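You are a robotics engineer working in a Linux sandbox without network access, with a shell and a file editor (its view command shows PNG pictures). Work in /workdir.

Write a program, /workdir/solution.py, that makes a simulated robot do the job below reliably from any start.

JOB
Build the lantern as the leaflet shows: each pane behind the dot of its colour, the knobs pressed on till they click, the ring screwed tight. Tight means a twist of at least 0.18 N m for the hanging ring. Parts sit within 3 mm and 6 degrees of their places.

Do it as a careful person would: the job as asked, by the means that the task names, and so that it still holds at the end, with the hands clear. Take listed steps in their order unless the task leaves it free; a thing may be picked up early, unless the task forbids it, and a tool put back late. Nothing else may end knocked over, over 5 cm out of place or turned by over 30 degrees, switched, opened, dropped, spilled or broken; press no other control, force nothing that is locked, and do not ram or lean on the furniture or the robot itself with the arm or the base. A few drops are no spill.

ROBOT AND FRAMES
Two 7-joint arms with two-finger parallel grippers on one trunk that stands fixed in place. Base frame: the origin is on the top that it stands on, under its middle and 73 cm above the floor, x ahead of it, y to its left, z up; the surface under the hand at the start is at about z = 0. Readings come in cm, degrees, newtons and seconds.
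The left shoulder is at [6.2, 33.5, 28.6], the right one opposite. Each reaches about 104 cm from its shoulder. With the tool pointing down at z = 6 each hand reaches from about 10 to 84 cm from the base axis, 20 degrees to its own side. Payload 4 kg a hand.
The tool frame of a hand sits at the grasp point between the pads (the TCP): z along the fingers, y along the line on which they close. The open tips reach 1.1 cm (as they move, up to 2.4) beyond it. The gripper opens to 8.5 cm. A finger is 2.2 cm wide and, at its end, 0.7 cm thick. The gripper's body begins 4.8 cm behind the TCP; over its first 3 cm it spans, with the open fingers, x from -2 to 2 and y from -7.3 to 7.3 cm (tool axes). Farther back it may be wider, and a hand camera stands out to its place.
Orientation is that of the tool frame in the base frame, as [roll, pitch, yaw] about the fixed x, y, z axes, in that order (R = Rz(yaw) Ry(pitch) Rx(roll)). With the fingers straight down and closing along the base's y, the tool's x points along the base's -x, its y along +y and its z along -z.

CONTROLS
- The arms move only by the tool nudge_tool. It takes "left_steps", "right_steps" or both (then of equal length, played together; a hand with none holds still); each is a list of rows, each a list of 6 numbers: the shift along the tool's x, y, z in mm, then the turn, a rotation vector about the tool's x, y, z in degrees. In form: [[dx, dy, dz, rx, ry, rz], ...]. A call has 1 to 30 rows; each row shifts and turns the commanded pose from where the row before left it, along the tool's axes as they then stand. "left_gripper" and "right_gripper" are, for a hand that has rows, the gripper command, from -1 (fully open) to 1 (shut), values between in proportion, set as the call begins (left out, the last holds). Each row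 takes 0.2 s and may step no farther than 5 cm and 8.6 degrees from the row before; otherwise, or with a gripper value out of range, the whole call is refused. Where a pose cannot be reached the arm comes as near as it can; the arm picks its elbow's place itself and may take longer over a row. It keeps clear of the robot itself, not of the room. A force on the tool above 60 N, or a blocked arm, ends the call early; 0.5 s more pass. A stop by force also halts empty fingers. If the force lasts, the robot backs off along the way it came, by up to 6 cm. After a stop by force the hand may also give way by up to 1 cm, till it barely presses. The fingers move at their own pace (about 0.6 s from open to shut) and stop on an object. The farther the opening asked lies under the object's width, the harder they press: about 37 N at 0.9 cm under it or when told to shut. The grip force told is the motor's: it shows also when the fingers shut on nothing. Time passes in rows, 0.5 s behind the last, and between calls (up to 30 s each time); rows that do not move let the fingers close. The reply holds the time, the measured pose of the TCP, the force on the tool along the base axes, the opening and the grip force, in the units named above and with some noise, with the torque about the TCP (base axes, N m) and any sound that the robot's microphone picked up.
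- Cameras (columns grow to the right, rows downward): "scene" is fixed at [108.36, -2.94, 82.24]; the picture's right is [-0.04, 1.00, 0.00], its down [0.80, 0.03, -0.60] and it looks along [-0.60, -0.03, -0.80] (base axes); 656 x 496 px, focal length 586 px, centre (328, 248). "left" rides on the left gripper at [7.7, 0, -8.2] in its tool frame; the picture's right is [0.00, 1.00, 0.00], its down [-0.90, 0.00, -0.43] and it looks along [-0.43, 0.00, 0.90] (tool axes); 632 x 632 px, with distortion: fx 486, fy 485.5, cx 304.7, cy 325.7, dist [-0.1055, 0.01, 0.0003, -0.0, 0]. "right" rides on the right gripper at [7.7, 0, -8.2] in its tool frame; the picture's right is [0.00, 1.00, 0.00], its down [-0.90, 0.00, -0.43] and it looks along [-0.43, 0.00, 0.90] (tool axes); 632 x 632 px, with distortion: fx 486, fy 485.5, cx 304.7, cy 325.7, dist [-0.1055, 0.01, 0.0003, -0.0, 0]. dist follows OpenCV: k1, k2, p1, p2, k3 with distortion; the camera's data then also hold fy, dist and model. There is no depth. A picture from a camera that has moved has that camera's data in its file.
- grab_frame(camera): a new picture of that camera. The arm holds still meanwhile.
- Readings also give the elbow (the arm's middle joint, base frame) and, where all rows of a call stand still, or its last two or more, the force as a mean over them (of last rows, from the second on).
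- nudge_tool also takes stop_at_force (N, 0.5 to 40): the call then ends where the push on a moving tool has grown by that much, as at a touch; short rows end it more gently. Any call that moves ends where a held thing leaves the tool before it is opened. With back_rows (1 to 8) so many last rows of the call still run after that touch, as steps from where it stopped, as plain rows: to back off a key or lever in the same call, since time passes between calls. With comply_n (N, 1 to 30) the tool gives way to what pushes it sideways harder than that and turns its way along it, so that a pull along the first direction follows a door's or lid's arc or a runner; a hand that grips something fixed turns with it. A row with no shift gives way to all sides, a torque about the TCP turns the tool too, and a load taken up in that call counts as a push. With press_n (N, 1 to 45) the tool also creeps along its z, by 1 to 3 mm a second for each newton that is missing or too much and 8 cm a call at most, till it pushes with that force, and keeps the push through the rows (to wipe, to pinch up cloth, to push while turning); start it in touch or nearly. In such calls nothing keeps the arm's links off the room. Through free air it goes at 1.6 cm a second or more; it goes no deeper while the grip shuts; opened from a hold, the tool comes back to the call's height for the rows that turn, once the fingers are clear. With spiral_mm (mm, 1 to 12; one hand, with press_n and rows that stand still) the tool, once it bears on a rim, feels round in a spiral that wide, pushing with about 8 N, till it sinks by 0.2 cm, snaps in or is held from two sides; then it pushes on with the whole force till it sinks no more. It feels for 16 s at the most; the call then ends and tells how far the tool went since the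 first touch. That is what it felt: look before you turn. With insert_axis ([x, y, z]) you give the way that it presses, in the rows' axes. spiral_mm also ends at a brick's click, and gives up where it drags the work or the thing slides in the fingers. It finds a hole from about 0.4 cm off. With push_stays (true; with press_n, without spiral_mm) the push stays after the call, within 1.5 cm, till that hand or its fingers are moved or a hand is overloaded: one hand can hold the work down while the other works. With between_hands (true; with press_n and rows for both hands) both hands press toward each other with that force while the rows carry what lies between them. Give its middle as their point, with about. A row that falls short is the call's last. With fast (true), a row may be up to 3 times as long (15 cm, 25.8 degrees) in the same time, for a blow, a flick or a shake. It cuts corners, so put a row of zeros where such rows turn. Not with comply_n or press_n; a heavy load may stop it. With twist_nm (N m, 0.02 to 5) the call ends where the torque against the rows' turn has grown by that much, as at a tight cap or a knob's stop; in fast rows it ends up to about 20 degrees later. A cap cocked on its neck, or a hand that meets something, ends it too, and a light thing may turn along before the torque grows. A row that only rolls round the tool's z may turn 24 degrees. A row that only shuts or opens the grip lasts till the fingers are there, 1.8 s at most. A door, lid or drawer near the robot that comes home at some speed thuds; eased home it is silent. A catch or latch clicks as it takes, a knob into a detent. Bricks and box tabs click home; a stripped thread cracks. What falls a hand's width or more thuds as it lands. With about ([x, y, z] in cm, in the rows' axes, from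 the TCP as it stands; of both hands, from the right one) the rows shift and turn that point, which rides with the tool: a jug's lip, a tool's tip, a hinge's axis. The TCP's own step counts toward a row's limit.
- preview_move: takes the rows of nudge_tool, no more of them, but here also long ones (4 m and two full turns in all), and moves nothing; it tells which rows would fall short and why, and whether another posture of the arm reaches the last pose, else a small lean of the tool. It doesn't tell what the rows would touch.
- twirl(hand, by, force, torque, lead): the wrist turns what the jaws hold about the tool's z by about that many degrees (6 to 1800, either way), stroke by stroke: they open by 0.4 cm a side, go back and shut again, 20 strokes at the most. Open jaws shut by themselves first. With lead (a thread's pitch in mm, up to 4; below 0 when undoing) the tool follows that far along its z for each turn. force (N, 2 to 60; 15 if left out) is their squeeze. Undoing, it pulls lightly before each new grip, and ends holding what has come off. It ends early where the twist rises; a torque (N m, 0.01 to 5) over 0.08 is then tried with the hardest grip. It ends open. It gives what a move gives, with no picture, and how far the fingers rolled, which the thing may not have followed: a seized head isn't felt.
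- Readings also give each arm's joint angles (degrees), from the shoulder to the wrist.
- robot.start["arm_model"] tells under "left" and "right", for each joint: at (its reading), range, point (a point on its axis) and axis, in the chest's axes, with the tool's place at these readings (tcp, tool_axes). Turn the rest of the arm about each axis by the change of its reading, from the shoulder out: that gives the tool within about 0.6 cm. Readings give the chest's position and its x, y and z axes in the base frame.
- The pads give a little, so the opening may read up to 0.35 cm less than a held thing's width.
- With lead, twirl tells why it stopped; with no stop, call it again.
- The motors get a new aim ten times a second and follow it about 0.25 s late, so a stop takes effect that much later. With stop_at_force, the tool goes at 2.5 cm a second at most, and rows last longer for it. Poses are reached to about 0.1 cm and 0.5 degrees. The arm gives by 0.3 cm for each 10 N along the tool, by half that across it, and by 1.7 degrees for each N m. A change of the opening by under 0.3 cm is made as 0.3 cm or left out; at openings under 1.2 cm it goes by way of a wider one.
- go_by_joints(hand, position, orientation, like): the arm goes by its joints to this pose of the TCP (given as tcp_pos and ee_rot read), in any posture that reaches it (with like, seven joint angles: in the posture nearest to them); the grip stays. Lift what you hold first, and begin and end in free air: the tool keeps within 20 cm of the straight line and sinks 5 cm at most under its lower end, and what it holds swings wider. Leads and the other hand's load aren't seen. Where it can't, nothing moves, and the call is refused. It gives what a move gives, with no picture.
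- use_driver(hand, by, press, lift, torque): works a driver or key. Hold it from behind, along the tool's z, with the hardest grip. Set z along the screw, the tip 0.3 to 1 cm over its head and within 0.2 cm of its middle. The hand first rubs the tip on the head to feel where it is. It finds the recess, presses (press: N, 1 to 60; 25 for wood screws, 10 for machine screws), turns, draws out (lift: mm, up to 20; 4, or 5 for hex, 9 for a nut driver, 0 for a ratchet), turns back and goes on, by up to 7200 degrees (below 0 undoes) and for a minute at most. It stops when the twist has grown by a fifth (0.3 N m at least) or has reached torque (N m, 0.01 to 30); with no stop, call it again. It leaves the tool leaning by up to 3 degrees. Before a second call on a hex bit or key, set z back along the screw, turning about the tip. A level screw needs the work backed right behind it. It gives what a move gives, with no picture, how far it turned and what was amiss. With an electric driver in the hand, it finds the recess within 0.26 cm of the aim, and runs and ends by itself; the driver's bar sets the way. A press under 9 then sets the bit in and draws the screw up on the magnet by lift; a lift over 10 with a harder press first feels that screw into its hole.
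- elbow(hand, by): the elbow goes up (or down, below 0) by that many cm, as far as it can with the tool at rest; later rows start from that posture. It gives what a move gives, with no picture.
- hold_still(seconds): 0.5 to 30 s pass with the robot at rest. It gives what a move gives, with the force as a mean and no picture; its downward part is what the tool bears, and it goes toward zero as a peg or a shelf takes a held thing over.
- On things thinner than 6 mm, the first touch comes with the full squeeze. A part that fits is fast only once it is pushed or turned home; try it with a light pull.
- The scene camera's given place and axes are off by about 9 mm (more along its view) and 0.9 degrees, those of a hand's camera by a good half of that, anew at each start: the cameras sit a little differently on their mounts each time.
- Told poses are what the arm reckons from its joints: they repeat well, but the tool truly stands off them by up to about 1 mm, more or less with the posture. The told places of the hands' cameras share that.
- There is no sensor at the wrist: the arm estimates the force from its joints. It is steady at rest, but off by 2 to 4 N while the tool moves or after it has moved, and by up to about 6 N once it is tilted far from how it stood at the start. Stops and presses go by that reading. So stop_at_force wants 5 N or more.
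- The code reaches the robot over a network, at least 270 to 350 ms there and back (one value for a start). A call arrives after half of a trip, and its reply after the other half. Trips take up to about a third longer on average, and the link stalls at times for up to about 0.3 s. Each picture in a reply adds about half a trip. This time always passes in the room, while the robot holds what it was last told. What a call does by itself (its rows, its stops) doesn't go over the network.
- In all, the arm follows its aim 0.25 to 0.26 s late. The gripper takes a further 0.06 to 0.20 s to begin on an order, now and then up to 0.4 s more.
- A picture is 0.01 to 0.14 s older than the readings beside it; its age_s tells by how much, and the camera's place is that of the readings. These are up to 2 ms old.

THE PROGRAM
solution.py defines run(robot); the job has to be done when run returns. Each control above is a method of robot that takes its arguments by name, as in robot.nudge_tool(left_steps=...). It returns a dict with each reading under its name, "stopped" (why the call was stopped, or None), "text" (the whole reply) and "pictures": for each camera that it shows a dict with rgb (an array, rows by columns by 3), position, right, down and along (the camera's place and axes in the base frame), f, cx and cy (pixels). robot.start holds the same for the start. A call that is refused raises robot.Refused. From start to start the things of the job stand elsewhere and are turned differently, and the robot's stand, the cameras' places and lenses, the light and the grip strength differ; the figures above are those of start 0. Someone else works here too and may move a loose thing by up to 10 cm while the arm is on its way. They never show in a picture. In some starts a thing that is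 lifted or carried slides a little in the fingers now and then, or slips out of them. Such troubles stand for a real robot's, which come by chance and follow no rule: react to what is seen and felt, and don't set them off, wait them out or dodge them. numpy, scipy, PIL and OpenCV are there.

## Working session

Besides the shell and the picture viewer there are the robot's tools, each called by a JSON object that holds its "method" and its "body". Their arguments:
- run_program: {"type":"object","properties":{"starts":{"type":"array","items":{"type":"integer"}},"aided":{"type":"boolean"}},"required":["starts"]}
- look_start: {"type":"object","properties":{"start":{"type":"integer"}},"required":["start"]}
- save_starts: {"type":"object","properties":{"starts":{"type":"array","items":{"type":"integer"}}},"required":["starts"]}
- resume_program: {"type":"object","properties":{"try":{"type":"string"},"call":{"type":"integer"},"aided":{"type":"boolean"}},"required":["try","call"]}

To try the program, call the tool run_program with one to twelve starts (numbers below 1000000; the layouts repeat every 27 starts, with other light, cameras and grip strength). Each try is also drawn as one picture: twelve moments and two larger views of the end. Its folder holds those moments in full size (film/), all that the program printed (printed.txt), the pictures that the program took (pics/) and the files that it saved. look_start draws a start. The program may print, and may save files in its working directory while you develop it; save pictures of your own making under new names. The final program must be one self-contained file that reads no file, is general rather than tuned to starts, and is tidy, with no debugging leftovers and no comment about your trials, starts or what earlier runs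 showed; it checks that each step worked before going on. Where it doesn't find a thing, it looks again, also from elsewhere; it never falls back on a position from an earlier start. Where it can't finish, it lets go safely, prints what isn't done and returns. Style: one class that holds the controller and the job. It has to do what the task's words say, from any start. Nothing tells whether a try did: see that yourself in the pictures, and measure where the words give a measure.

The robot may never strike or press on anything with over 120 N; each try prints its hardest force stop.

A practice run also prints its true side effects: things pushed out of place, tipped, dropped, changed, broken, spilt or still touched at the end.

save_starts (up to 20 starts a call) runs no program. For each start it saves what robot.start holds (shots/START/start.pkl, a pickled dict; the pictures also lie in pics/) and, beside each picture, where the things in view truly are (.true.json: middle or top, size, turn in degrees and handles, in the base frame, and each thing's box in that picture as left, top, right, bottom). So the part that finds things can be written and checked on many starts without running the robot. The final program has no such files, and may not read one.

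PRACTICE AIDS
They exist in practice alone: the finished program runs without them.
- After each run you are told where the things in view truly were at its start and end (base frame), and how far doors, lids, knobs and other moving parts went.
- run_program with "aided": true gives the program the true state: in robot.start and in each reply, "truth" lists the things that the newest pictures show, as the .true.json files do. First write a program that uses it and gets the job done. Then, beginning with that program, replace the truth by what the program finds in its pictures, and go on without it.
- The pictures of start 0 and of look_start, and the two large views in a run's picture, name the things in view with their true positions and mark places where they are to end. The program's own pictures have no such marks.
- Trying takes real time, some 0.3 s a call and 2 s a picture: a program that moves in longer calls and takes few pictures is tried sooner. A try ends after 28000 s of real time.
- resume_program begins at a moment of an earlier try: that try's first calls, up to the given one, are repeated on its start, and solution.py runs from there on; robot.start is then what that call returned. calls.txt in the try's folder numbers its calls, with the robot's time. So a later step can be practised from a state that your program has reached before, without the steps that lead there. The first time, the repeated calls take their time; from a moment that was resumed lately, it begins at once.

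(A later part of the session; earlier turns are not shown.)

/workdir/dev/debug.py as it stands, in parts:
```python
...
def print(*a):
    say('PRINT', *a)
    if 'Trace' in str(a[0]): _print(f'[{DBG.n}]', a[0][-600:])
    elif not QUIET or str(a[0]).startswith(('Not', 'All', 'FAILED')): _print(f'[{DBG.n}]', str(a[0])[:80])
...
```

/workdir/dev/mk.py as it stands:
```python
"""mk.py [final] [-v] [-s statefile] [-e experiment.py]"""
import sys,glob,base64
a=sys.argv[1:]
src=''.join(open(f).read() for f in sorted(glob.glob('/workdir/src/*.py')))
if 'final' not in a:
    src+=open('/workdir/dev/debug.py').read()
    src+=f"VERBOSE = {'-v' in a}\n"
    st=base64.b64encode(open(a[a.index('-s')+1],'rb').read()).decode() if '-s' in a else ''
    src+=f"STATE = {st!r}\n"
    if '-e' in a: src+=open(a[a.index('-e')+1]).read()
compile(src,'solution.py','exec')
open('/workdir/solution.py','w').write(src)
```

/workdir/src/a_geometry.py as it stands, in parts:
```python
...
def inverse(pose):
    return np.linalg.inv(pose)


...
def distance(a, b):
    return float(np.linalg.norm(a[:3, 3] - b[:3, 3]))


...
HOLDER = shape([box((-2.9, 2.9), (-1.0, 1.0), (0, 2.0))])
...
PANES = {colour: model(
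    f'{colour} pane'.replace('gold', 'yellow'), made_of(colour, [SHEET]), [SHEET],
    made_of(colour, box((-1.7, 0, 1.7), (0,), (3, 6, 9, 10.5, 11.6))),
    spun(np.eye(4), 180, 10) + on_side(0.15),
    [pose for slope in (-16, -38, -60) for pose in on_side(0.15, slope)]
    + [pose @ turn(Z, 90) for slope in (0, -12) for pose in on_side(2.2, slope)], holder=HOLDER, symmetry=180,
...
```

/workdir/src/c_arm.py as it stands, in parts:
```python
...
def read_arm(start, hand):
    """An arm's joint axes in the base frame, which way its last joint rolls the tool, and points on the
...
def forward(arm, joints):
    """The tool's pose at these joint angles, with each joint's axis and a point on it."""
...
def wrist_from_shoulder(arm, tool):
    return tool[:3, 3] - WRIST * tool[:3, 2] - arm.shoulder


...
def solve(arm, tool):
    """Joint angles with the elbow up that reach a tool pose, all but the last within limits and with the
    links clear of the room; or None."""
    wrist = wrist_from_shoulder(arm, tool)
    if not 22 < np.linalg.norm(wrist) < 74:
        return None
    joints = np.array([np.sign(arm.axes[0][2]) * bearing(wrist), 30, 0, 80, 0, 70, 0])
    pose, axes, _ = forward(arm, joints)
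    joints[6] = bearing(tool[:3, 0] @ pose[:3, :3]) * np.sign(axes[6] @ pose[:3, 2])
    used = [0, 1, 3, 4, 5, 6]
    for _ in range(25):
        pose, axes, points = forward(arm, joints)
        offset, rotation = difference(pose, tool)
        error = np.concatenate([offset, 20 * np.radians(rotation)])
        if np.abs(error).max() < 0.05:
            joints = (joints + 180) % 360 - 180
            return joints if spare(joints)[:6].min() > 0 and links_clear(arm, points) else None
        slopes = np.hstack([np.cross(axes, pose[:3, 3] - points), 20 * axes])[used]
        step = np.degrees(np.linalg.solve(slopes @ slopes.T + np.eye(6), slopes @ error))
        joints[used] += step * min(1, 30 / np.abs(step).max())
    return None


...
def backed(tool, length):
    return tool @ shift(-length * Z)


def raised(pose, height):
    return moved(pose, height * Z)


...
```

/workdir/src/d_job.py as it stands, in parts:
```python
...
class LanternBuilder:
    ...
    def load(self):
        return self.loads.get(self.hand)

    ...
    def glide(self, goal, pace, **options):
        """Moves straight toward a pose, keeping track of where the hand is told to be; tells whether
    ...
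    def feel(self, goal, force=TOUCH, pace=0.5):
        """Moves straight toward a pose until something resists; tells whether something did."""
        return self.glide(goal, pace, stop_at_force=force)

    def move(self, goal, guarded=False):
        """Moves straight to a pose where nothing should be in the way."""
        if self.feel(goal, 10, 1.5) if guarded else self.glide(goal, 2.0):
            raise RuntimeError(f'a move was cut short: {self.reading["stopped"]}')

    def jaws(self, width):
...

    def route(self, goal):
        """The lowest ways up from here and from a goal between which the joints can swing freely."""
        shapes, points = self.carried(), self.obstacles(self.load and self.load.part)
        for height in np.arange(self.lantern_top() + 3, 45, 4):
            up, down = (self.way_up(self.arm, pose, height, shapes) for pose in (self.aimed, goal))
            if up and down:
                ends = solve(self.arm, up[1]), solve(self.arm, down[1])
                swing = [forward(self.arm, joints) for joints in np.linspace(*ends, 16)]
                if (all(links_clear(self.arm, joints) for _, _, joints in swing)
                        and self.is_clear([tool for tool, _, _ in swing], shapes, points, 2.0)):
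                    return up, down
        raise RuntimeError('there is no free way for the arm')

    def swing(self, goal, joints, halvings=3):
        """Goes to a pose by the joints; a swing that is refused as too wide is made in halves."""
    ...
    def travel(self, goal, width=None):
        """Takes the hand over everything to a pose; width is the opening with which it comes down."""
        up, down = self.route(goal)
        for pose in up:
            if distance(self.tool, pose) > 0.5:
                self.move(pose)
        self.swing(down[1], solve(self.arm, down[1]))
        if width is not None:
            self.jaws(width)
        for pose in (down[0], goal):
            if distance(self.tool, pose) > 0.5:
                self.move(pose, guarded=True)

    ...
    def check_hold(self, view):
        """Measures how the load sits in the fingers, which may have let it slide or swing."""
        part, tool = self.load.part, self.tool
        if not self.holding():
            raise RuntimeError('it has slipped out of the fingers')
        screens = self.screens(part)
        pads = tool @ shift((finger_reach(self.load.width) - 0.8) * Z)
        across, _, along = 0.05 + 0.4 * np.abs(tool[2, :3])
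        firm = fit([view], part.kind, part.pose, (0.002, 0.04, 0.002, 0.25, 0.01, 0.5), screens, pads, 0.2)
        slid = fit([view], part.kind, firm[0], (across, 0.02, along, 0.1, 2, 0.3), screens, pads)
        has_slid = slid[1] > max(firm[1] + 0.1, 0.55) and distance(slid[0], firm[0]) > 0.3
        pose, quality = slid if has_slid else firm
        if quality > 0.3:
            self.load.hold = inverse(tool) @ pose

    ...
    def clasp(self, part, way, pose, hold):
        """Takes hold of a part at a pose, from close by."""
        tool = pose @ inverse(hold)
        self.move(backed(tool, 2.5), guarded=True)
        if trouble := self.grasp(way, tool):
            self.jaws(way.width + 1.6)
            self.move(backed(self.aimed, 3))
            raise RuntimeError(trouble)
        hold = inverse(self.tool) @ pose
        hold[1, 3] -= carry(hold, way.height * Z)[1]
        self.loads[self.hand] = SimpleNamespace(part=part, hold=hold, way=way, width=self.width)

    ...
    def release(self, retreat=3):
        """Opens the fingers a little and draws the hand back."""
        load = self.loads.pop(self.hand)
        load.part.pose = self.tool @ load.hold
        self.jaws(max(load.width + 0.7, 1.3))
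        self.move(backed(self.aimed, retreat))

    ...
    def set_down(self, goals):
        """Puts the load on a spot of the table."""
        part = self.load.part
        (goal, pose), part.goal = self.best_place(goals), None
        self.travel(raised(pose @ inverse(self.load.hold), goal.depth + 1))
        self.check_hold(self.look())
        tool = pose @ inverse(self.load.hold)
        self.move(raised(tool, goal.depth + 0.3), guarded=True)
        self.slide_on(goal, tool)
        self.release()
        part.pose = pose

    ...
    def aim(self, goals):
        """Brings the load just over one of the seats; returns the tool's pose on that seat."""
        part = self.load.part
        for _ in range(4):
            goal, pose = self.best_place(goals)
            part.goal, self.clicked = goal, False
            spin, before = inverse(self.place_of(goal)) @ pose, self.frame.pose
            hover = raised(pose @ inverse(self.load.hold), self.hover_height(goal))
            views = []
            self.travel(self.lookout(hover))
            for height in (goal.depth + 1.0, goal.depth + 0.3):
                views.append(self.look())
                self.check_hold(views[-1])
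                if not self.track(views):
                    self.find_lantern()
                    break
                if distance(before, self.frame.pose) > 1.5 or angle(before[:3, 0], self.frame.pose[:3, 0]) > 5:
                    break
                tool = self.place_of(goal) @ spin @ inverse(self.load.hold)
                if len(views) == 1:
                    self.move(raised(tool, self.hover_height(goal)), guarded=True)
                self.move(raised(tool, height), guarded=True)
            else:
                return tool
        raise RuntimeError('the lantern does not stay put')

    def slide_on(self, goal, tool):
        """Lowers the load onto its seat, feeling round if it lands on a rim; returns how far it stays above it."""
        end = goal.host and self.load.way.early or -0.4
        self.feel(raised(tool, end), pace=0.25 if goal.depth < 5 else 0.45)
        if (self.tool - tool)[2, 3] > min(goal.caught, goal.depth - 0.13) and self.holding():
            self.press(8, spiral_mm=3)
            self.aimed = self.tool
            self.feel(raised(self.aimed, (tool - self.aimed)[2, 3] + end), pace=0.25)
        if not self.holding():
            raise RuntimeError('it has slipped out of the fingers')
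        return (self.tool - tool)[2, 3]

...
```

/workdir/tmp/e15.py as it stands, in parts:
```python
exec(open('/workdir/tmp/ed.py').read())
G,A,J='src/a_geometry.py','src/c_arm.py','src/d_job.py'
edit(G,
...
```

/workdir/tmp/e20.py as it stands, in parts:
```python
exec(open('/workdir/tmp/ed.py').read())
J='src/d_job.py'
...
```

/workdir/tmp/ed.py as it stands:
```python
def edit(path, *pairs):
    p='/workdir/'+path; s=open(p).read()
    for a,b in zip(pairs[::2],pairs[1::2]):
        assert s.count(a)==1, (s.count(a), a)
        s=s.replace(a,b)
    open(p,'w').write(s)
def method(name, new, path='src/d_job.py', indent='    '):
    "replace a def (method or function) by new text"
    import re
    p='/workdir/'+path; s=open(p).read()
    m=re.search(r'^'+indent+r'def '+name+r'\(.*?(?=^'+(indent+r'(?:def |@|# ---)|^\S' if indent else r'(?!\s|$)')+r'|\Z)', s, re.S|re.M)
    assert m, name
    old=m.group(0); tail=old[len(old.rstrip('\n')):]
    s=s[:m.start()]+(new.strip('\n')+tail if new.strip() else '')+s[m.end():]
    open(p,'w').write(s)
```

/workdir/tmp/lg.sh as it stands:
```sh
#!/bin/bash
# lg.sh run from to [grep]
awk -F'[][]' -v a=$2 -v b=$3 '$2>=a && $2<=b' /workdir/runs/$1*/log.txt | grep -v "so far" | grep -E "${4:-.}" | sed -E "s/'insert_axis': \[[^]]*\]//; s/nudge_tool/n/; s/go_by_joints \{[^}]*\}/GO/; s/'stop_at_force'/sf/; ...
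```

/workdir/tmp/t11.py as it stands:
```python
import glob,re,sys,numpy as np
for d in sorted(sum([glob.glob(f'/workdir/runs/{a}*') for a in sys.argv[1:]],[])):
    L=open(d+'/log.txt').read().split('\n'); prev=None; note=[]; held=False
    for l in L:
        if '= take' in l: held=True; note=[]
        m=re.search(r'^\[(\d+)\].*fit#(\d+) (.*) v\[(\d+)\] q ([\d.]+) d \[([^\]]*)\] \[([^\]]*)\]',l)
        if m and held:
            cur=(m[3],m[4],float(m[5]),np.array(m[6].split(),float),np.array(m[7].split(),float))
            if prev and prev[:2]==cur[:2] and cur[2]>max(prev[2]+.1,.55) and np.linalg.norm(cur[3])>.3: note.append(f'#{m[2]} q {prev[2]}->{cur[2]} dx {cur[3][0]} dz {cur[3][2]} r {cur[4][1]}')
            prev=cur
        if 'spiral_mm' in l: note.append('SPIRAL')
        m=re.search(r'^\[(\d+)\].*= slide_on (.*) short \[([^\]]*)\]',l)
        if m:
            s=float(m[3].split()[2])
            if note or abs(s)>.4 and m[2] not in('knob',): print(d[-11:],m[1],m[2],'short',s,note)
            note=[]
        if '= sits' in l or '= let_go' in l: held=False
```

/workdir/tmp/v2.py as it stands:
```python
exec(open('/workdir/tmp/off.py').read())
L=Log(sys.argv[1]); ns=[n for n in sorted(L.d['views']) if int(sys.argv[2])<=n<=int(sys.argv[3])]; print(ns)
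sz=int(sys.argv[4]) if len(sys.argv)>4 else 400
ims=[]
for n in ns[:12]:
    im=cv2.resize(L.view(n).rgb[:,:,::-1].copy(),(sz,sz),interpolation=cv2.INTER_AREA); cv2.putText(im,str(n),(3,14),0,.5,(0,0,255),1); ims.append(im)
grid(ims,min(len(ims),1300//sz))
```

View /workdir/tmp/s.png

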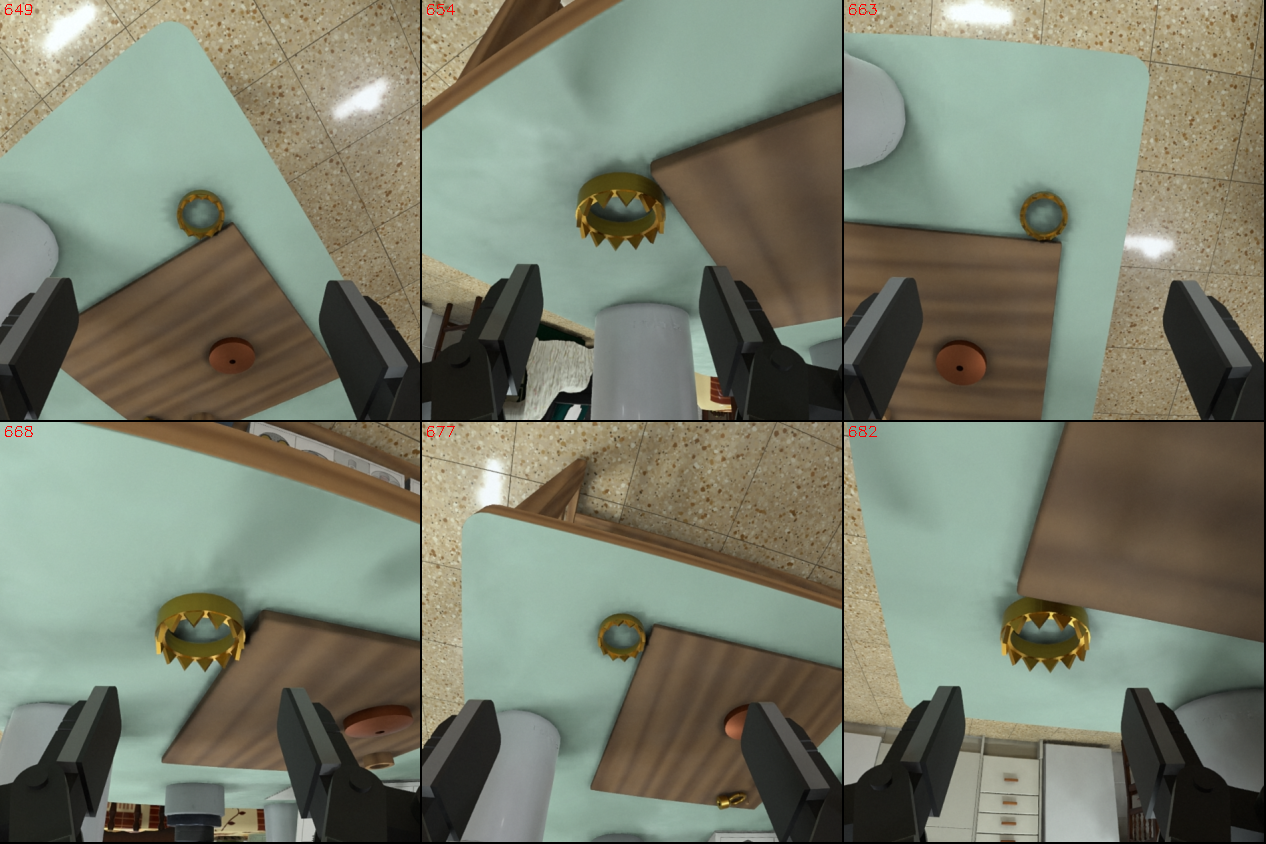

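```bash
cd /workdir && grep -h "leant" runs/0*/log.txt | cut -c1-260 | head; grep -l leant runs/0*/log.txt; n=$(grep "leant" runs/023_start16/log.txt | head -1 | sed -E 's/^\[([0-9]+)\].*/\1/'); W=260 bash tmp/lg.sh 023_start16 $((n-14)) $((n+6))
```

```text
[488]   TEXT the right upper arm leant on something, up to 6 N
[489]   TEXT the right upper arm leant on something, up to 46 N | hardest press of base, trunk or arm so far: 46 N
[491]   TEXT the right upper arm leant on something, up to 57 N | hardest press of base, trunk or arm so far: 57 N
[492]   TEXT the right upper arm leant on something, up to 64 N | hardest press of base, trunk or arm so far: 64 N | stops so far: 1
[493]  TEXT the right upper arm leant on something, up to 26 N | hardest press of base, trunk or arm so far: 64 N | stops so far: 1
[494]  TEXT the right upper arm leant on something, up to 24 N | hardest press of base, trunk or arm so far: 64 N | stops so far: 1
[495]   TEXT the right upper arm leant on something, up to 5 N | hardest press of base, trunk or arm so far: 64 N | stops so far: 1
[496]   TEXT the right upper arm leant on something, up to 8 N | hardest press of base, trunk or arm so far: 64 N | stops so far: 1
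[505]   TEXT the right upper arm leant on something, up to 42 N | hardest press of base, trunk or arm so far: 64 N | stops so far: 1
[507]   TEXT the right upper arm leant on something, up to 60 N | hardest press of base, trunk or arm so far: 64 N | stops so far: 1
runs/014_start0/log.txt
runs/019_start65/log.txt
runs/023_start16/log.txt
[605] n {} t 1596.7 [47.51 -2.33 27.64] [-179.9 14.7 39.6] F [1.4 -2.9 -4.2] T [0.09 0.28 -0.13] w 4.92 
[606] GO t 1601.3 [30.44 55.09 40.0] [179.8 0.0 42.0] F [2.9 -2.3 -1.6] T [0.19 0.5 -0.13] w 4.92 
[607] n {'right_gripper': -1.0} t 1603.3 [30.56 -55.11 40.01] [-179.9 -0.1 -42.1] F [2.8 2.3 -1.4] T [-0.11 0.62 -0.01] w 8.51 
[608] GO t 1609.2 [25.41 38.79 26.59] [179.8 -15.2 60.0] F [3.3 0.3 0.3] T [0.12 0.61 0.17] w 8.51 
[609] n {sf: 10} t 1612.0 [25.85 40.69 22.65] [179.9 -15.6 60.0] F [2.5 0.7 1.8] T [-0.02 0.5 0.25] w 8.51 
[610] n {sf: 10} t 1613.8 [25.86 40.66 20.74] [179.9 -15.6 60.0] F [1.0 1.2 -0.5] T [-0.01 0.26 0.23] w 8.51 
[611] fit#527 smoke hood v[611] q 0.90 d [-0.08 0.12 -0. ] [-0. -0. 0.5] -> (25.90 40.81 0.56 tilt 10.6 yaw 3.7 ax 166)
[611] fit#528 smoke hood v[611] q 0.73 d [ 0.1 0.03 -0. ] [-0. -0. -2.1] -> (25.89 40.87 0.80 tilt 0.0 yaw 1.5 ax 163)
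[612] n {} t 1615.7 [25.85 40.71 22.76] [179.9 -15.7 60.0] F [2.3 0.2 0.5] T [0.12 0.5 0.16] w 8.51 
[613] n {} t 1617.3 [25.39 38.81 26.68] [179.9 -15.7 60.0] F [2.0 0.6 -0.4] T [0.06 0.33 0.07] w 8.51 
[614] GO t 1620.7 [24.41 38.15 27.35] [170.4 -9.9 106.8] F [2.6 1.6 0.2] T [-0.17 0.56 0.12] w 8.51 
[615] n {'right_gripper': -0.60} t 1622.5 [24.42 38.14 27.41] [170.4 -9.9 106.7] F [2.6 1.8 0.3] T [-0.16 0.61 0.11] w 6.85 
[616] n {sf: 10} t 1625.3 [24.87 40.08 23.44] [170.4 -9.9 106.7] F [1.9 0.6 -0.3] T [0.03 0.39 0.18] w 6.85 
[617] n {sf: 10} t 1632.7 [24.9 40.16 7.67] [170.4 -9.9 106.7] F [2.5 0.9 0.5] T [0.03 0.43 0.29] w 6.85 
[618] fit#529 smoke hood v[611 618] q 0.92 d [ 0.01 -0.02 0.1 ] [-6.9 2.3 -2.6] -> (25.90 40.79 0.66 tilt 12.5 yaw 1.6 ax 129)
[618] fit#530 smoke hood v[611 618] q 0.83 d [ 0.04 -0.05 0.01] [-0. -0. 0.3] -> (25.86 40.84 0.81 tilt 0.0 yaw 1.9 ax 125)
[619] n {sf: 10} t 1638.9 [25.32 41.09 5.59] [174.3 -4.1 104.8] F [0.1 3.1 -0.2] T [-0.27 0.28 0.08] w 6.85 
[619] TEXT the right upper arm leant on something up to 30 N
[620] n {sf: 7.0} t 1640.3 [25.24 41.29 5.04] [174.2 -4.4 104.8] F [1.7 2.1 -0.8] T [-0.22 0.37 0.11] w 6.85 
[620] TEXT right hand out of reach approached as far as the arm can: row 3 (row 3: joint 4 at its end (1 is at the shoulder); short by 0.5 cm and 0.0 degrees) | the right upper arm leant on something up to 27 N
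[621] n {'right_gripper': 0.01} t 1642.2 [25.27 41.3 5.01] [174.3 -4.4 104.9] F [1.5 2.1 -0.8] T [-0.21 0.36 0.1] w 4.25 
[621] TEXT the right upper arm leant on something up to 25 N
[622] n {'right_gripper': -0.60} t 1644.1 [25.3 41.22 5.0] [174.4 -4.4 104.5] F [2.2 2.1 -1.3] T [-0.17 0.52 0.12] w 6.85 
[622] TEXT the right upper arm leant on something up to 25 N
[623] n {} t 1646.0 [25.04 40.83 6.42] [174.3 -4.6 104.3] F [2.5 2.5 -0.7] T [-0.22 0.61 0.01] w 6.85 stopped in row 2 (right hand): the arm was blocked (upper arm on something outside); the commanded pose is now the measured one
[623] TEXT the right upper arm leant on something up to 37 N
[623] PRINT smoke hood: a move was cut short: stopped in row 2 (right hand): the arm was blocked (upper arm on something outside); the commanded pose is now the measured one
[623] = let_go 
[623] CHECKPOINT smoke hood
[623] = plan smoke hood cost 3.00 left h 0.4 hold [0.85 0. 2.19] axis [-0.26 -0. -0.97] 
[624] n {} t 1651.0 [23.17 33.01 27.33] [174.3 -4.5 104.2] F [2.4 1.6 -0.7] T [-0.12 0.5 -0.03] w 6.85 
[625] GO t 1660.2 [30.54 -55.12 39.96] [-179.8 0.0 -42.0] F [3.4 2.5 -0.8] T [-0.19 0.77 0.03] w 6.85 
```

```bash
cd /workdir && python3 tmp/t11.py 023 | cut -c1-220 | head -50
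```

```text
023_start10 176 green pane short 0.5 []
023_start10 637 ring short 0.86 []
023_start11 364 knob short 0.3 ['#423 q 0.66->0.77 dx -0.18 dz 0.3 r -0.2']
023_start11 578 ring short 0.85 ['#506 q 0.38->0.64 dx -0.32 dz 0.23 r -5.8']
023_start14 127 candle short 0.01 ['#305 q 0.46->0.71 dx -0.25 dz 0.39 r -4.0']
023_start14 595 knob short 0.21 ['SPIRAL']
023_start14 697 ring short 0.69 []
023_start16 671 ring short 0.74 []
023_start18 226 yellow pane short 10.51 ['#354 q 0.78->0.89 dx -0.69 dz 0.11 r -3.5', 'SPIRAL']
023_start18 242 yellow pane short 1.84 ['SPIRAL']
023_start18 289 yellow pane short -0.09 ['SPIRAL']
023_start18 643 ring short 0.73 []
023_start26 117 candlestick short -0.17 ['#320 q 0.53->0.76 dx -0.2 dz 0.23 r 0.0']
023_start26 681 ring short 0.74 []
023_start55 566 ring short 0.64 []
023_start56 78 candlestick short -0.16 ['#276 q 0.18->0.87 dx 0.01 dz 0.69 r 5.6']
023_start56 165 candle short 0.04 ['#337 q 0.47->0.71 dx -0.15 dz 0.29 r -2.4']
023_start56 189 red pane short 0.44 []
023_start56 523 knob short 0.23 ['#563 q 0.55->0.66 dx -0.23 dz 0.25 r -0.3', 'SPIRAL']
023_start56 731 ring short 0.78 []
023_start57 713 ring short 0.72 []
023_start66 312 yellow pane short -0.01 ['SPIRAL']
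023_start66 550 smoke hood short 0.43 []
023_start66 594 ring short 0.68 []
023_start78 412 knob short 0.35 ['#490 q 0.28->0.62 dx -0.14 dz 0.34 r -0.5']
023_start78 486 knob short 0.26 ['#528 q 0.56->0.7 dx -0.18 dz 0.32 r -0.2']
023_start78 760 ring short 0.78 []
023_start87 247 yellow pane short -0.12 ['#360 q 0.65->0.76 dx -0.39 dz 0.15 r -2.0', 'SPIRAL']
023_start87 529 knob short 0.19 ['SPIRAL']
023_start87 681 ring short 0.76 []
```

```bash
cd /workdir && python3 tmp/t11.py 017 018 019 020 021 022 | grep pane | cut -c1-200; for b in 017 018 019 020 021 022 023; do echo $b $(cat runs/${b}_*/log.txt | grep -c "= slide_on .* pane"); done
```

```text
017 0
018 0
019 98
020 85
021 0
022 13
023 98Traceback (most recent call last):
  File "/workdir/tmp/t11.py", line 3, in <module>
    L=open(d+'/log.txt').read().split('\n'); prev=None; note=[]; held=False
      ~~~~^^^^^^^^^^^^^^
FileNotFoundError: [Errno 2] No such file or directory: '/workdir/runs/017_start28/log.txt'
cat: 'runs/017_*/log.txt': No such file or directory
```

```bash
cd /workdir && python3 tmp/t11.py 015 016 019 020 022 | grep pane | cut -c1-200; for b in 014 015 016; do echo $b $(cat runs/${b}_*/log.txt | grep -c "= slide_on .* pane"); done; W=200 bash tmp/lg.sh 023_start18 214 230
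```

```text
015_start28 318 yellow pane short 0.45 []
015_start37 288 green pane short 1.28 []
015_start39 193 green pane short -0.04 ['SPIRAL']
015_start53 239 red pane short 1.12 []
015_start53 357 green pane short 0.52 []
014 0
015 48
016 0
[214] n {sf: 7.0} t 552.0 [65.07 -27.59 13.42] [-179.9 0.0 -47.9] F [-0.6 1.3 0.7] T [-0.22 0.1 0.16] w 1.88 
[215] n {'right_gripper': 1.0} t 553.8 [65.07 -27.6 13.43] [-179.9 0.0 -47.9] F [-0.6 1.2 0.7] T [-0.26 0.09 0.16] w 0.29 
[215] = clasp yellow pane width 0.29 hold [-0.02 0.02 12.61] 
[216] n {sf: 10} t 556.1 [65.07 -27.55 16.49] [-179.8 0.0 -47.9] F [0.1 2.7 0.1] T [-0.4 0.02 0.04] w 0.29 
[216] = take yellow pane width 0.29 hold [-0.02 0.02 12.61] 
[217] n {} t 558.8 [65.11 -27.55 30.82] [-179.9 0.0 -47.9] F [0.2 0.7 -0.3] T [-0.12 -0.04 0.11] w 0.29 
[218] GO t 567.1 [53.12 -3.97 33.08] [179.8 0.1 123.6] F [0.8 2.2 0.6] T [-0.4 0.17 0.04] w 0.29 
[219] fit#353 yellow pane v[219] q 0.78 d [ 0. -0.03 0. ] [ 0.1 -0. -0.5] -> (53.17 -3.99 20.47 tilt 0.2 yaw -55.9 ax -173)
[219] fit#354 yellow pane v[219] q 0.89 d [-0.69 -0. 0.11] [-0. -3.5 0. ] -> (53.55 -4.56 20.36 tilt 3.6 yaw -55.9 ax 127)
[219] fit#355 frame v[219] q 0.92 d [-0.04 -0.05 0.01] [ 0.1 0. -0. ] -> (44.69 -2.43 0.01 tilt 0.1 yaw 146.0 ax -68)
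[220] n {sf: 10} t 571.6 [49.85 0.86 29.21] [180.0 -3.5 123.0] F [0.6 0.1 -0.1] T [-0.08 0.08 0.15] w 0.29 
[221] n {sf: 10} t 573.8 [49.88 0.87 26.36] [180.0 -3.5 123.0] F [-1.1 -1.6 1.1] T [0.13 -0.17 0.24] w 0.29 
[222] fit#356 yellow pane v[222] q 0.69 d [-0. -0.01 -0. ] [-0. -0. 0.] -> (49.82 0.91 13.62 tilt 0.1 yaw -56.5 ax -177)
[222] fit#357 yellow pane v[222] q 0.69 d [-0.08 0. -0.05] [-0. -0.3 0. ] -> (49.87 0.85 13.66 tilt 0.4 yaw -56.5 ax 131)
[222] fit#358 frame v[219 222] q 0.92 d [ 0. -0. 0.03] [0.1 0.1 0. ] -> (44.70 -2.43 0.03 tilt 0.1 yaw 146.0 ax -60)
[223] n {sf: 10} t 575.8 [49.89 0.9 25.66] [180.0 -3.5 123.0] F [-0.9 -0.8 -0.9] T [0.08 -0.26 0.22] w 0.29 
[223] = aim 
[224] n {sf: 7.0} t 577.5 [49.96 0.93 25.11] [180.0 -3.5 123.0] F [0.0 -0.1 1.2] T [-0.14 -0.1 0.09] w 0.29 stopped in row 4 (right hand): FORCE
[225] n {'press_n': 8  'spiral_mm': 3} t 595.0 [49.82 0.74 25.08] [179.4 -3.5 124.2] F [2.2 -0.9 9.3] T [0.02 -0.04 0.01] w 0.29 
[225] TEXT the right tool went since the first touch: [-0.14 -0.17 -0.03]
[226] n {sf: 7.0} t 596.6 [49.68 0.79 25.08] [179.4 -3.7 123.1] F [1.5 -0.9 2.2] T [0.15 0.06 0.04] w 0.29 stopped in row 4 (right hand): FORCE
[226] = slide_on yellow pane short [-0.21 -0.1 10.51] 
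[227] n {} t 597.8 [49.67 0.73 27.06] [-179.9 -3.7 123.0] F [1.7 0.6 0.9] T [-0.18 0.12 0.15] w 0.29 
[228] n {} t 599.3 [49.66 0.75 31.01] [-179.9 -3.7 123.1] F [1.2 -0.6 -2.1] T [-0.02 0.19 0.08] w 0.29 
[229] GO t 610.0 [36.37 -0.74 33.18] [-179.9 -3.3 -56.6] F [0.3 0.7 0.6] T [-0.17 0.13 0.16] w 0.29 
[230] fit#359 yellow pane v[230] q 0.72 d [0. 0.05 0. ] [-0.1 0. 0.2] -> (36.38 -0.76 20.44 tilt 0.2 yaw 123.6 ax -46)
[230] fit#360 yellow pane v[230] q 0.74 d [-0.16 0. 0.02] [ 0. -0.8 0. ] -> (36.29 -0.63 20.41 tilt 1.0 yaw 123.6 ax -54)
[230] fit#361 frame v[230] q 0.96 d [ 0.02 0.03 -0.01] [-0.1 0. -0. ] -> (44.72 -2.40 -0.01 tilt 0.1 yaw 146.0 ax 63)Traceback (most recent call last):
  File "/workdir/tmp/t11.py", line 3, in <module>
    L=open(d+'/log.txt').read().split('\n'); prev=None; note=[]; held=False
      ~~~~^^^^^^^^^^^^^^
FileNotFoundError: [Errno 2] No such file or directory: '/workdir/runs/016_start28/log.txt'
cat: 'runs/016_*/log.txt': No such file or directory
```

```bash
cd /workdir && W=200 bash tmp/lg.sh 023_start87 592 665 "plan|PRINT|fit#|clasp|sf: 7|gripper" | head -70
```

```text
[593] fit#507 roof v[593] q 0.60 d [-0.02 0.04 0.01] [ 0.1 0. -0. ] -> (46.56 -6.91 13.89 tilt 0.1 yaw 122.1 ax -78)
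[593] fit#508 smoke hood v[593] q 0.83 d [-0. -0.02 0.04] [-1.4 -0.2 0.3] -> (46.56 -6.94 20.12 tilt 1.5 yaw 99.5 ax 99)
[593] = plan ring None 
[593] = plan ring None 
[593] = plan ring cost 1.83 left h 0.1 hold [-0.1 0. 1.77] axis [ 1. -0. -0.03] 
[594] n {'left_gripper': -1.0} t 1553.0 [46.48 -6.47 25.41] [-179.8 14.5 99.8] F [-0.2 -2.0 0.9] T [0.39 -0.03 0.09] w 8.51 
[598] fit#509 ring v[598] q 0.90 d [0.01 0.09 0. ] [-0. -0. -1.1] -> (23.32 4.73 1.92 tilt 103.4 yaw 88.3 ax 2)
[598] fit#510 ring v[598] q 0.62 d [ 0.01 -0. -0. ] [ 0. 0. -2.] -> (23.32 4.73 1.86 tilt 101.0 yaw 89.8 ax -0)
[601] n {'left_gripper': 0.20} t 1570.3 [25.21 4.83 26.59] [179.9 15.0 1.6] F [0.1 -1.2 2.0] T [0.45 -0.1 -0.12] w 3.37 
[603] fit#511 ring v[598 603] q 0.92 d [ 0.03 -0.04 0.05] [-1.9 1.4 1.2] -> (23.35 4.69 1.97 tilt 104.9 yaw 89.2 ax 2)
[603] fit#512 ring v[598 603] q 0.70 d [ 0.01 0. -0.01] [0. 0. 0.2] -> (23.34 4.69 1.85 tilt 101.0 yaw 92.7 ax 3)
[606] n {'left_gripper': 0.82} t 1589.4 [23.96 4.76 3.68] [177.9 16.3 2.2] F [1.9 -0.3 4.1] T [0.34 -0.16 -0.08] w 2.11 
[607] n {'left_gripper': 0.20} t 1591.1 [23.96 4.76 3.67] [177.9 16.3 2.2] F [1.8 -1.7 2.9] T [0.32 -0.15 -0.05] w 3.37 
[608] PRINT ring: the fingers missed it
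[608] = plan ring None 
[608] = plan ring None 
[608] = plan ring cost 2.71 left h 2.7 hold [ 2.61 -0.15 1.07] axis [-0.96 0.06 0.26] 
[609] n {'left_gripper': -1.0} t 1596.5 [24.77 4.89 6.5] [177.9 16.3 2.2] F [-0.4 -1.0 1.9] T [0.31 -0.16 -0.15] w 8.51 
[613] fit#513 ring v[613] q 0.89 d [ 0.07 -0.41 0. ] [ 0. -0. 3.5] -> (23.42 4.28 1.97 tilt 104.8 yaw 92.7 ax 6)
[613] fit#514 ring v[613] q 0.86 d [-0.02 0.01 0. ] [ 0. -0. 0.1] -> (23.38 4.29 1.86 tilt 101.0 yaw 96.0 ax 6)
[616] n {'left_gripper': -0.06} t 1617.8 [25.37 5.92 27.46] [-167.8 4.1 -174.1] F [0.2 -1.0 1.9] T [0.43 -0.11 0.06] w 4.52 
[618] fit#515 ring v[613 618] q 0.94 d [-0.04 0.03 -0.11] [10.2 -0.6 -3. ] -> (23.34 4.32 1.75 tilt 99.5 yaw 93.2 ax 5)
[618] fit#516 ring v[613 618] q 0.73 d [ 0.02 -0. -0.02] [0. 0. 0.5] -> (23.36 4.32 1.84 tilt 101.0 yaw 95.4 ax 5)
[623] n {'left_gripper': 0.54} t 1636.5 [25.82 4.69 3.35] [-177.9 5.5 -177.9] F [1.0 -1.7 2.3] T [0.49 0.15 0.22] w 1.95 
[624] n {'left_gripper': -0.06} t 1638.3 [25.82 4.68 3.35] [-177.9 5.5 -177.9] F [1.0 -1.7 2.2] T [0.49 0.15 0.22] w 4.55 
[625] PRINT ring: the fingers missed it
[625] = plan ring None 
[625] = plan ring None 
[625] = plan ring cost 3.15 left h 0.1 hold [0.1 0. 1.75] axis [-0.99 -0. 0.16] 
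[626] n {'left_gripper': -1.0} t 1643.7 [25.54 4.76 6.33] [-177.9 5.5 -177.9] F [1.7 -1.4 1.7] T [0.21 0.26 0.3] w 8.51 
[630] fit#517 ring v[630] q 0.65 d [ 0.15 -0.09 -0. ] [-0. 0. 13.6] -> (23.49 4.24 1.75 tilt 99.5 yaw 106.8 ax 18)
[630] fit#518 ring v[630] q 0.92 d [ 0.06 -0.09 -0. ] [-0. 0. 3.7] -> (23.56 4.15 1.86 tilt 101.0 yaw 112.2 ax 22)
[633] n {'left_gripper': 0.20} t 1667.1 [23.35 5.39 27.27] [-170.0 -1.8 -156.1] F [1.4 -2.7 2.0] T [0.6 0.17 0.1] w 3.37 
[635] fit#519 ring v[630 635] q 0.91 d [-0.01 0.01 -0.06] [-2.5 -1.1 1.1] -> (23.54 4.16 1.80 tilt 100.9 yaw 113.3 ax 23)
[635] fit#520 ring v[630 635] q 0.91 d [-0.02 0. -0.03] [-0. 0. -0.4] -> (23.53 4.17 1.83 tilt 101.0 yaw 112.3 ax 22)
[638] n {'left_gripper': 0.82} t 1686.5 [23.52 4.53 3.66] [-170.2 -1.8 -156.0] F [0.4 1.2 5.1] T [0.65 0.11 0.46] w 2.21 
[639] n {'left_gripper': 0.20} t 1688.2 [23.54 4.47 3.54] [-170.2 -1.8 -156.0] F [0.8 -1.1 2.7] T [0.56 0.16 0.28] w 3.33 
[640] PRINT ring: the fingers missed it
[640] = plan ring None 
[640] = plan ring None 
[640] = plan ring cost 4.06 left h 2.7 hold [2.6 0. 2.28] axis [-1. -0. -0.07] 
[640] = plan ring cost 4.07 right h 2.7 hold [2.65 0. 1.32] axis [-0.98 -0. 0.19] 
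[643] n {'right_gripper': -1.0} t 1705.0 [30.56 -55.11 39.95] [-180.0 0.0 -41.9] F [2.6 -1.3 0.3] T [0.12 0.44 0.22] w 8.51 
[646] fit#521 ring v[646] q 0.91 d [ 0.13 -0.18 -0. ] [0. 0. 1.5] -> (23.66 3.99 1.83 tilt 101.0 yaw 113.8 ax 24)
[646] fit#522 ring v[646] q 0.91 d [-0.01 0.01 -0. ] [0. 0. 0.1] -> (23.65 4.00 1.86 tilt 101.0 yaw 113.9 ax 24)
[649] n {'right_gripper': -0.06} t 1723.8 [26.07 5.08 26.37] [179.9 0.0 -156.1] F [0.9 -0.6 1.4] T [-0.01 0.31 0.09] w 4.52 
[651] fit#523 ring v[646 651] q 0.94 d [ 0.01 -0.05 -0.19] [ 3.3 0.1 -1.1] -> (23.66 3.95 1.67 tilt 99.8 yaw 112.9 ax 23)
[651] fit#524 ring v[646 651] q 0.92 d [-0.04 -0.01 -0.04] [0. 0. 0.1] -> (23.63 3.94 1.82 tilt 101.0 yaw 113.5 ax 23)
[656] n {'right_gripper': 0.54} t 1742.2 [26.11 5.04 3.19] [179.5 0.1 -156.5] F [1.4 -2.1 1.6] T [0.21 0.39 0.11] w 3.04 
[656] = clasp ring width 3.04 hold [2.71 0.01 1.37] 
[662] fit#525 ring v[662] q 0.75 d [-0. -0.05 -0. ] [-0.2 -0. -0.7] -> (59.12 -2.26 19.93 tilt 47.7 yaw -179.2 ax 91)
[662] fit#526 ring v[662] q 0.72 d [ 0.17 -0. -0.34] [-0. 1.1 -0.3] -> (59.13 -2.63 20.00 tilt 48.8 yaw -179.0 ax 92)
[664] n {'left_gripper': 0.49} t 1770.5 [59.0 4.79 28.62] [132.5 -0.3 0.8] F [-2.1 0.8 6.0] T [0.98 -0.21 0.07] w 2.11 
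```

```bash
cd /workdir && python3 tmp/v2.py 023_start87 594 660 320
```

```text
[598, 603, 613, 618, 630, 635, 646, 651]
```

View /workdir/tmp/s.png

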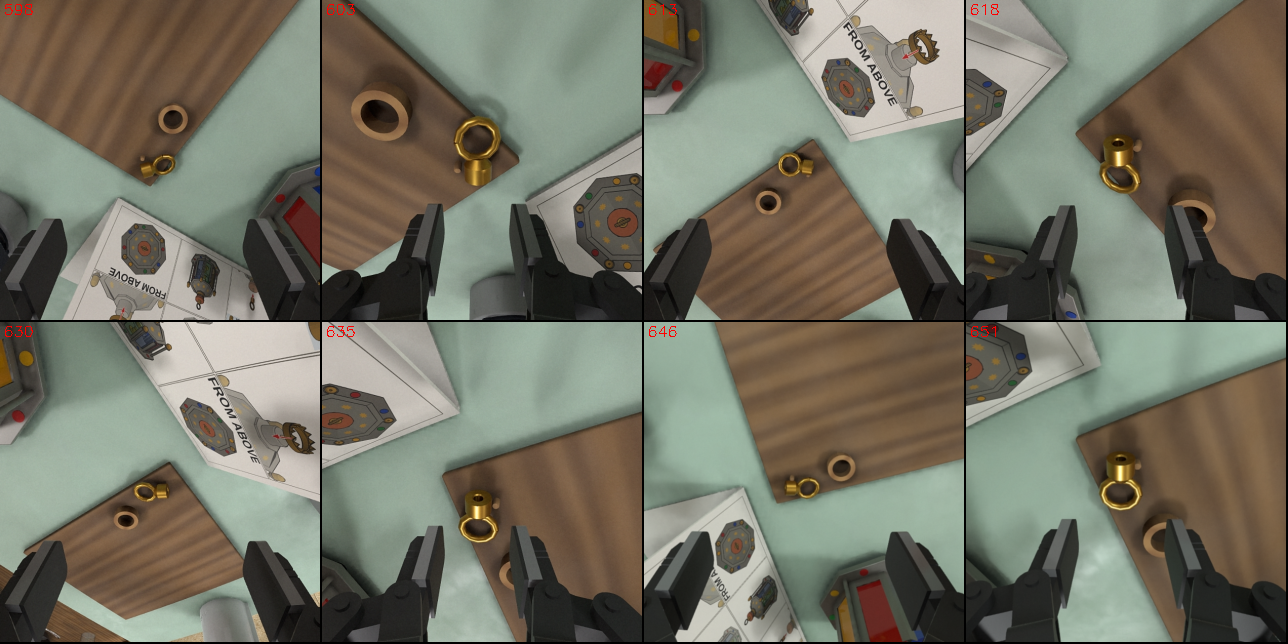

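```bash
cd /workdir && cat > tmp/e.py <<'EOF'
exec(open('/workdir/tmp/ed.py').read())
edit('src/d_job.py',
'''        return self.glide(goal, pace, stop_at_force=force)
''','''        return self.glide(goal, pace, stop_at_force=force) or 'leant on' in self.reading['text']
''',
'''            raise RuntimeError(f'a move was cut short: {self.reading["stopped"]}')
''','''            raise RuntimeError(f'something is in the way: {self.reading["stopped"] or "the arm touches it"}')
''',
'''        up, down = self.route(goal)
        for pose in up:
''','''        self.check_reach(goal)
        up, down = self.route(goal)
        for pose in up:
''',
'''    def route(self, goal):
''','''    def check_reach(self, goal):
        if solve(self.arm, goal) is None:
            raise RuntimeError('it is out of reach')

    def route(self, goal):
''',
'''        tool = pose @ inverse(hold)
        self.move(backed(tool, 2.5), guarded=True)
''','''        tool = pose @ inverse(hold)
        self.check_reach(tool)
        self.move(backed(tool, 2.5), guarded=True)
''',
'''        """Measures how the load sits in the fingers, which may have let it slide or swing."""
''','''        """Measures how the load sits in the fingers, which may have let it slide or swing. Of a pane that
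        is held by its faces the camera sees only the edge, which does not tell a slide."""
''',
'''        has_slid = slid[1] > max(firm[1] + 0.1, 0.55) and distance(slid[0], firm[0]) > 0.3
''','''        edge_on = part.kind in PANES.values() and self.load.way.closing is Y
        has_slid = not edge_on and slid[1] > max(firm[1] + 0.1, 0.55) and distance(slid[0], firm[0]) > 0.3
''',
'''        self.move(raised(tool, goal.depth + 0.3), guarded=True)
        self.slide_on(goal, tool)
        self.release()
''','''        self.approach(raised(tool, goal.depth + 0.3))
        if self.slide_on(goal, tool) > 1.5 and part.kind.holder is HOLDER:
            raise RuntimeError('it does not go into its holder')
        self.release()
''',
'''                self.move(raised(tool, height), guarded=True)
            else:
''','''                self.approach(raised(tool, height))
            else:
''',
'''    def slide_on(self, goal, tool):
''','''    def approach(self, tool):
        """Lowers the load to just over its place; if it hangs lower than it seemed, it is eased off again."""
        if self.feel(tool, 10, 1.5):
            self.move(raised(self.aimed, 0.6))

    def slide_on(self, goal, tool):
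''')
edit('src/c_arm.py','22 < np.linalg.norm(wrist) < 74','22 < np.linalg.norm(wrist) < 73')
EOF
python3 tmp/e.py && python3 - <<'EOF'
import pickle,numpy as np
exec(open('/workdir/tmp/off.py').read())
s=pickle.load(open('/workdir/shots/0/start.pkl','rb')); a=read_arm(s,'left')
for j4 in (0,5,10,14,18,22,26,30,40):
    T=forward(a,[0,30,0,j4,0,70,0])[0]; print(j4,np.linalg.norm(wrist_from_shoulder(a,T)).round(1))
print(s['arm_model']['left']['range'])
EOF
```

```text
0 73.5
5 73.4
10 73.2
14 73.0
18 72.6
22 72.2
26 71.7
30 71.1
40 69.2
[[-175.0, 175.0], [-126.0, 126.0], [-175.0, 175.0], [2.0, 145.0], [-175.0, 175.0], [-117.0, 117.0], [-175.0, 175.0]]
```

```bash
cd /workdir && sed -i 's/22 < np.linalg.norm(wrist) < 73/22 < np.linalg.norm(wrist) < 72/' src/c_arm.py && timeout 550 python3 tmp/mock.py 020_start8 2>&1 | tail -32
```

```text
candlestick True 19 40
drip pan: test
drip pan True 59 130
candle True 77 169
red pane True 96 212
blue pane True 114 252
green pane True 132 292
yellow pane: test
yellow pane True 172 379
red pane True 190 419
blue pane True 208 459
green pane True 226 498
yellow pane True 244 538
roof True 263 578
knob True 296 649
knob True 328 716
knob True 360 784
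knob True 392 851
crown True 413 898
smoke hood True 433 943
ring True 526 1196
All parts are fitted.
```

```bash
cd /workdir && python3 dev/mk.py -v && cp -r src tmp/src_bak_024 && df -h /workdir | tail -1 && du -sh runs
```

```text
/dev/vda        252G  3.0G   79G   4% /
1.4G	runs
```

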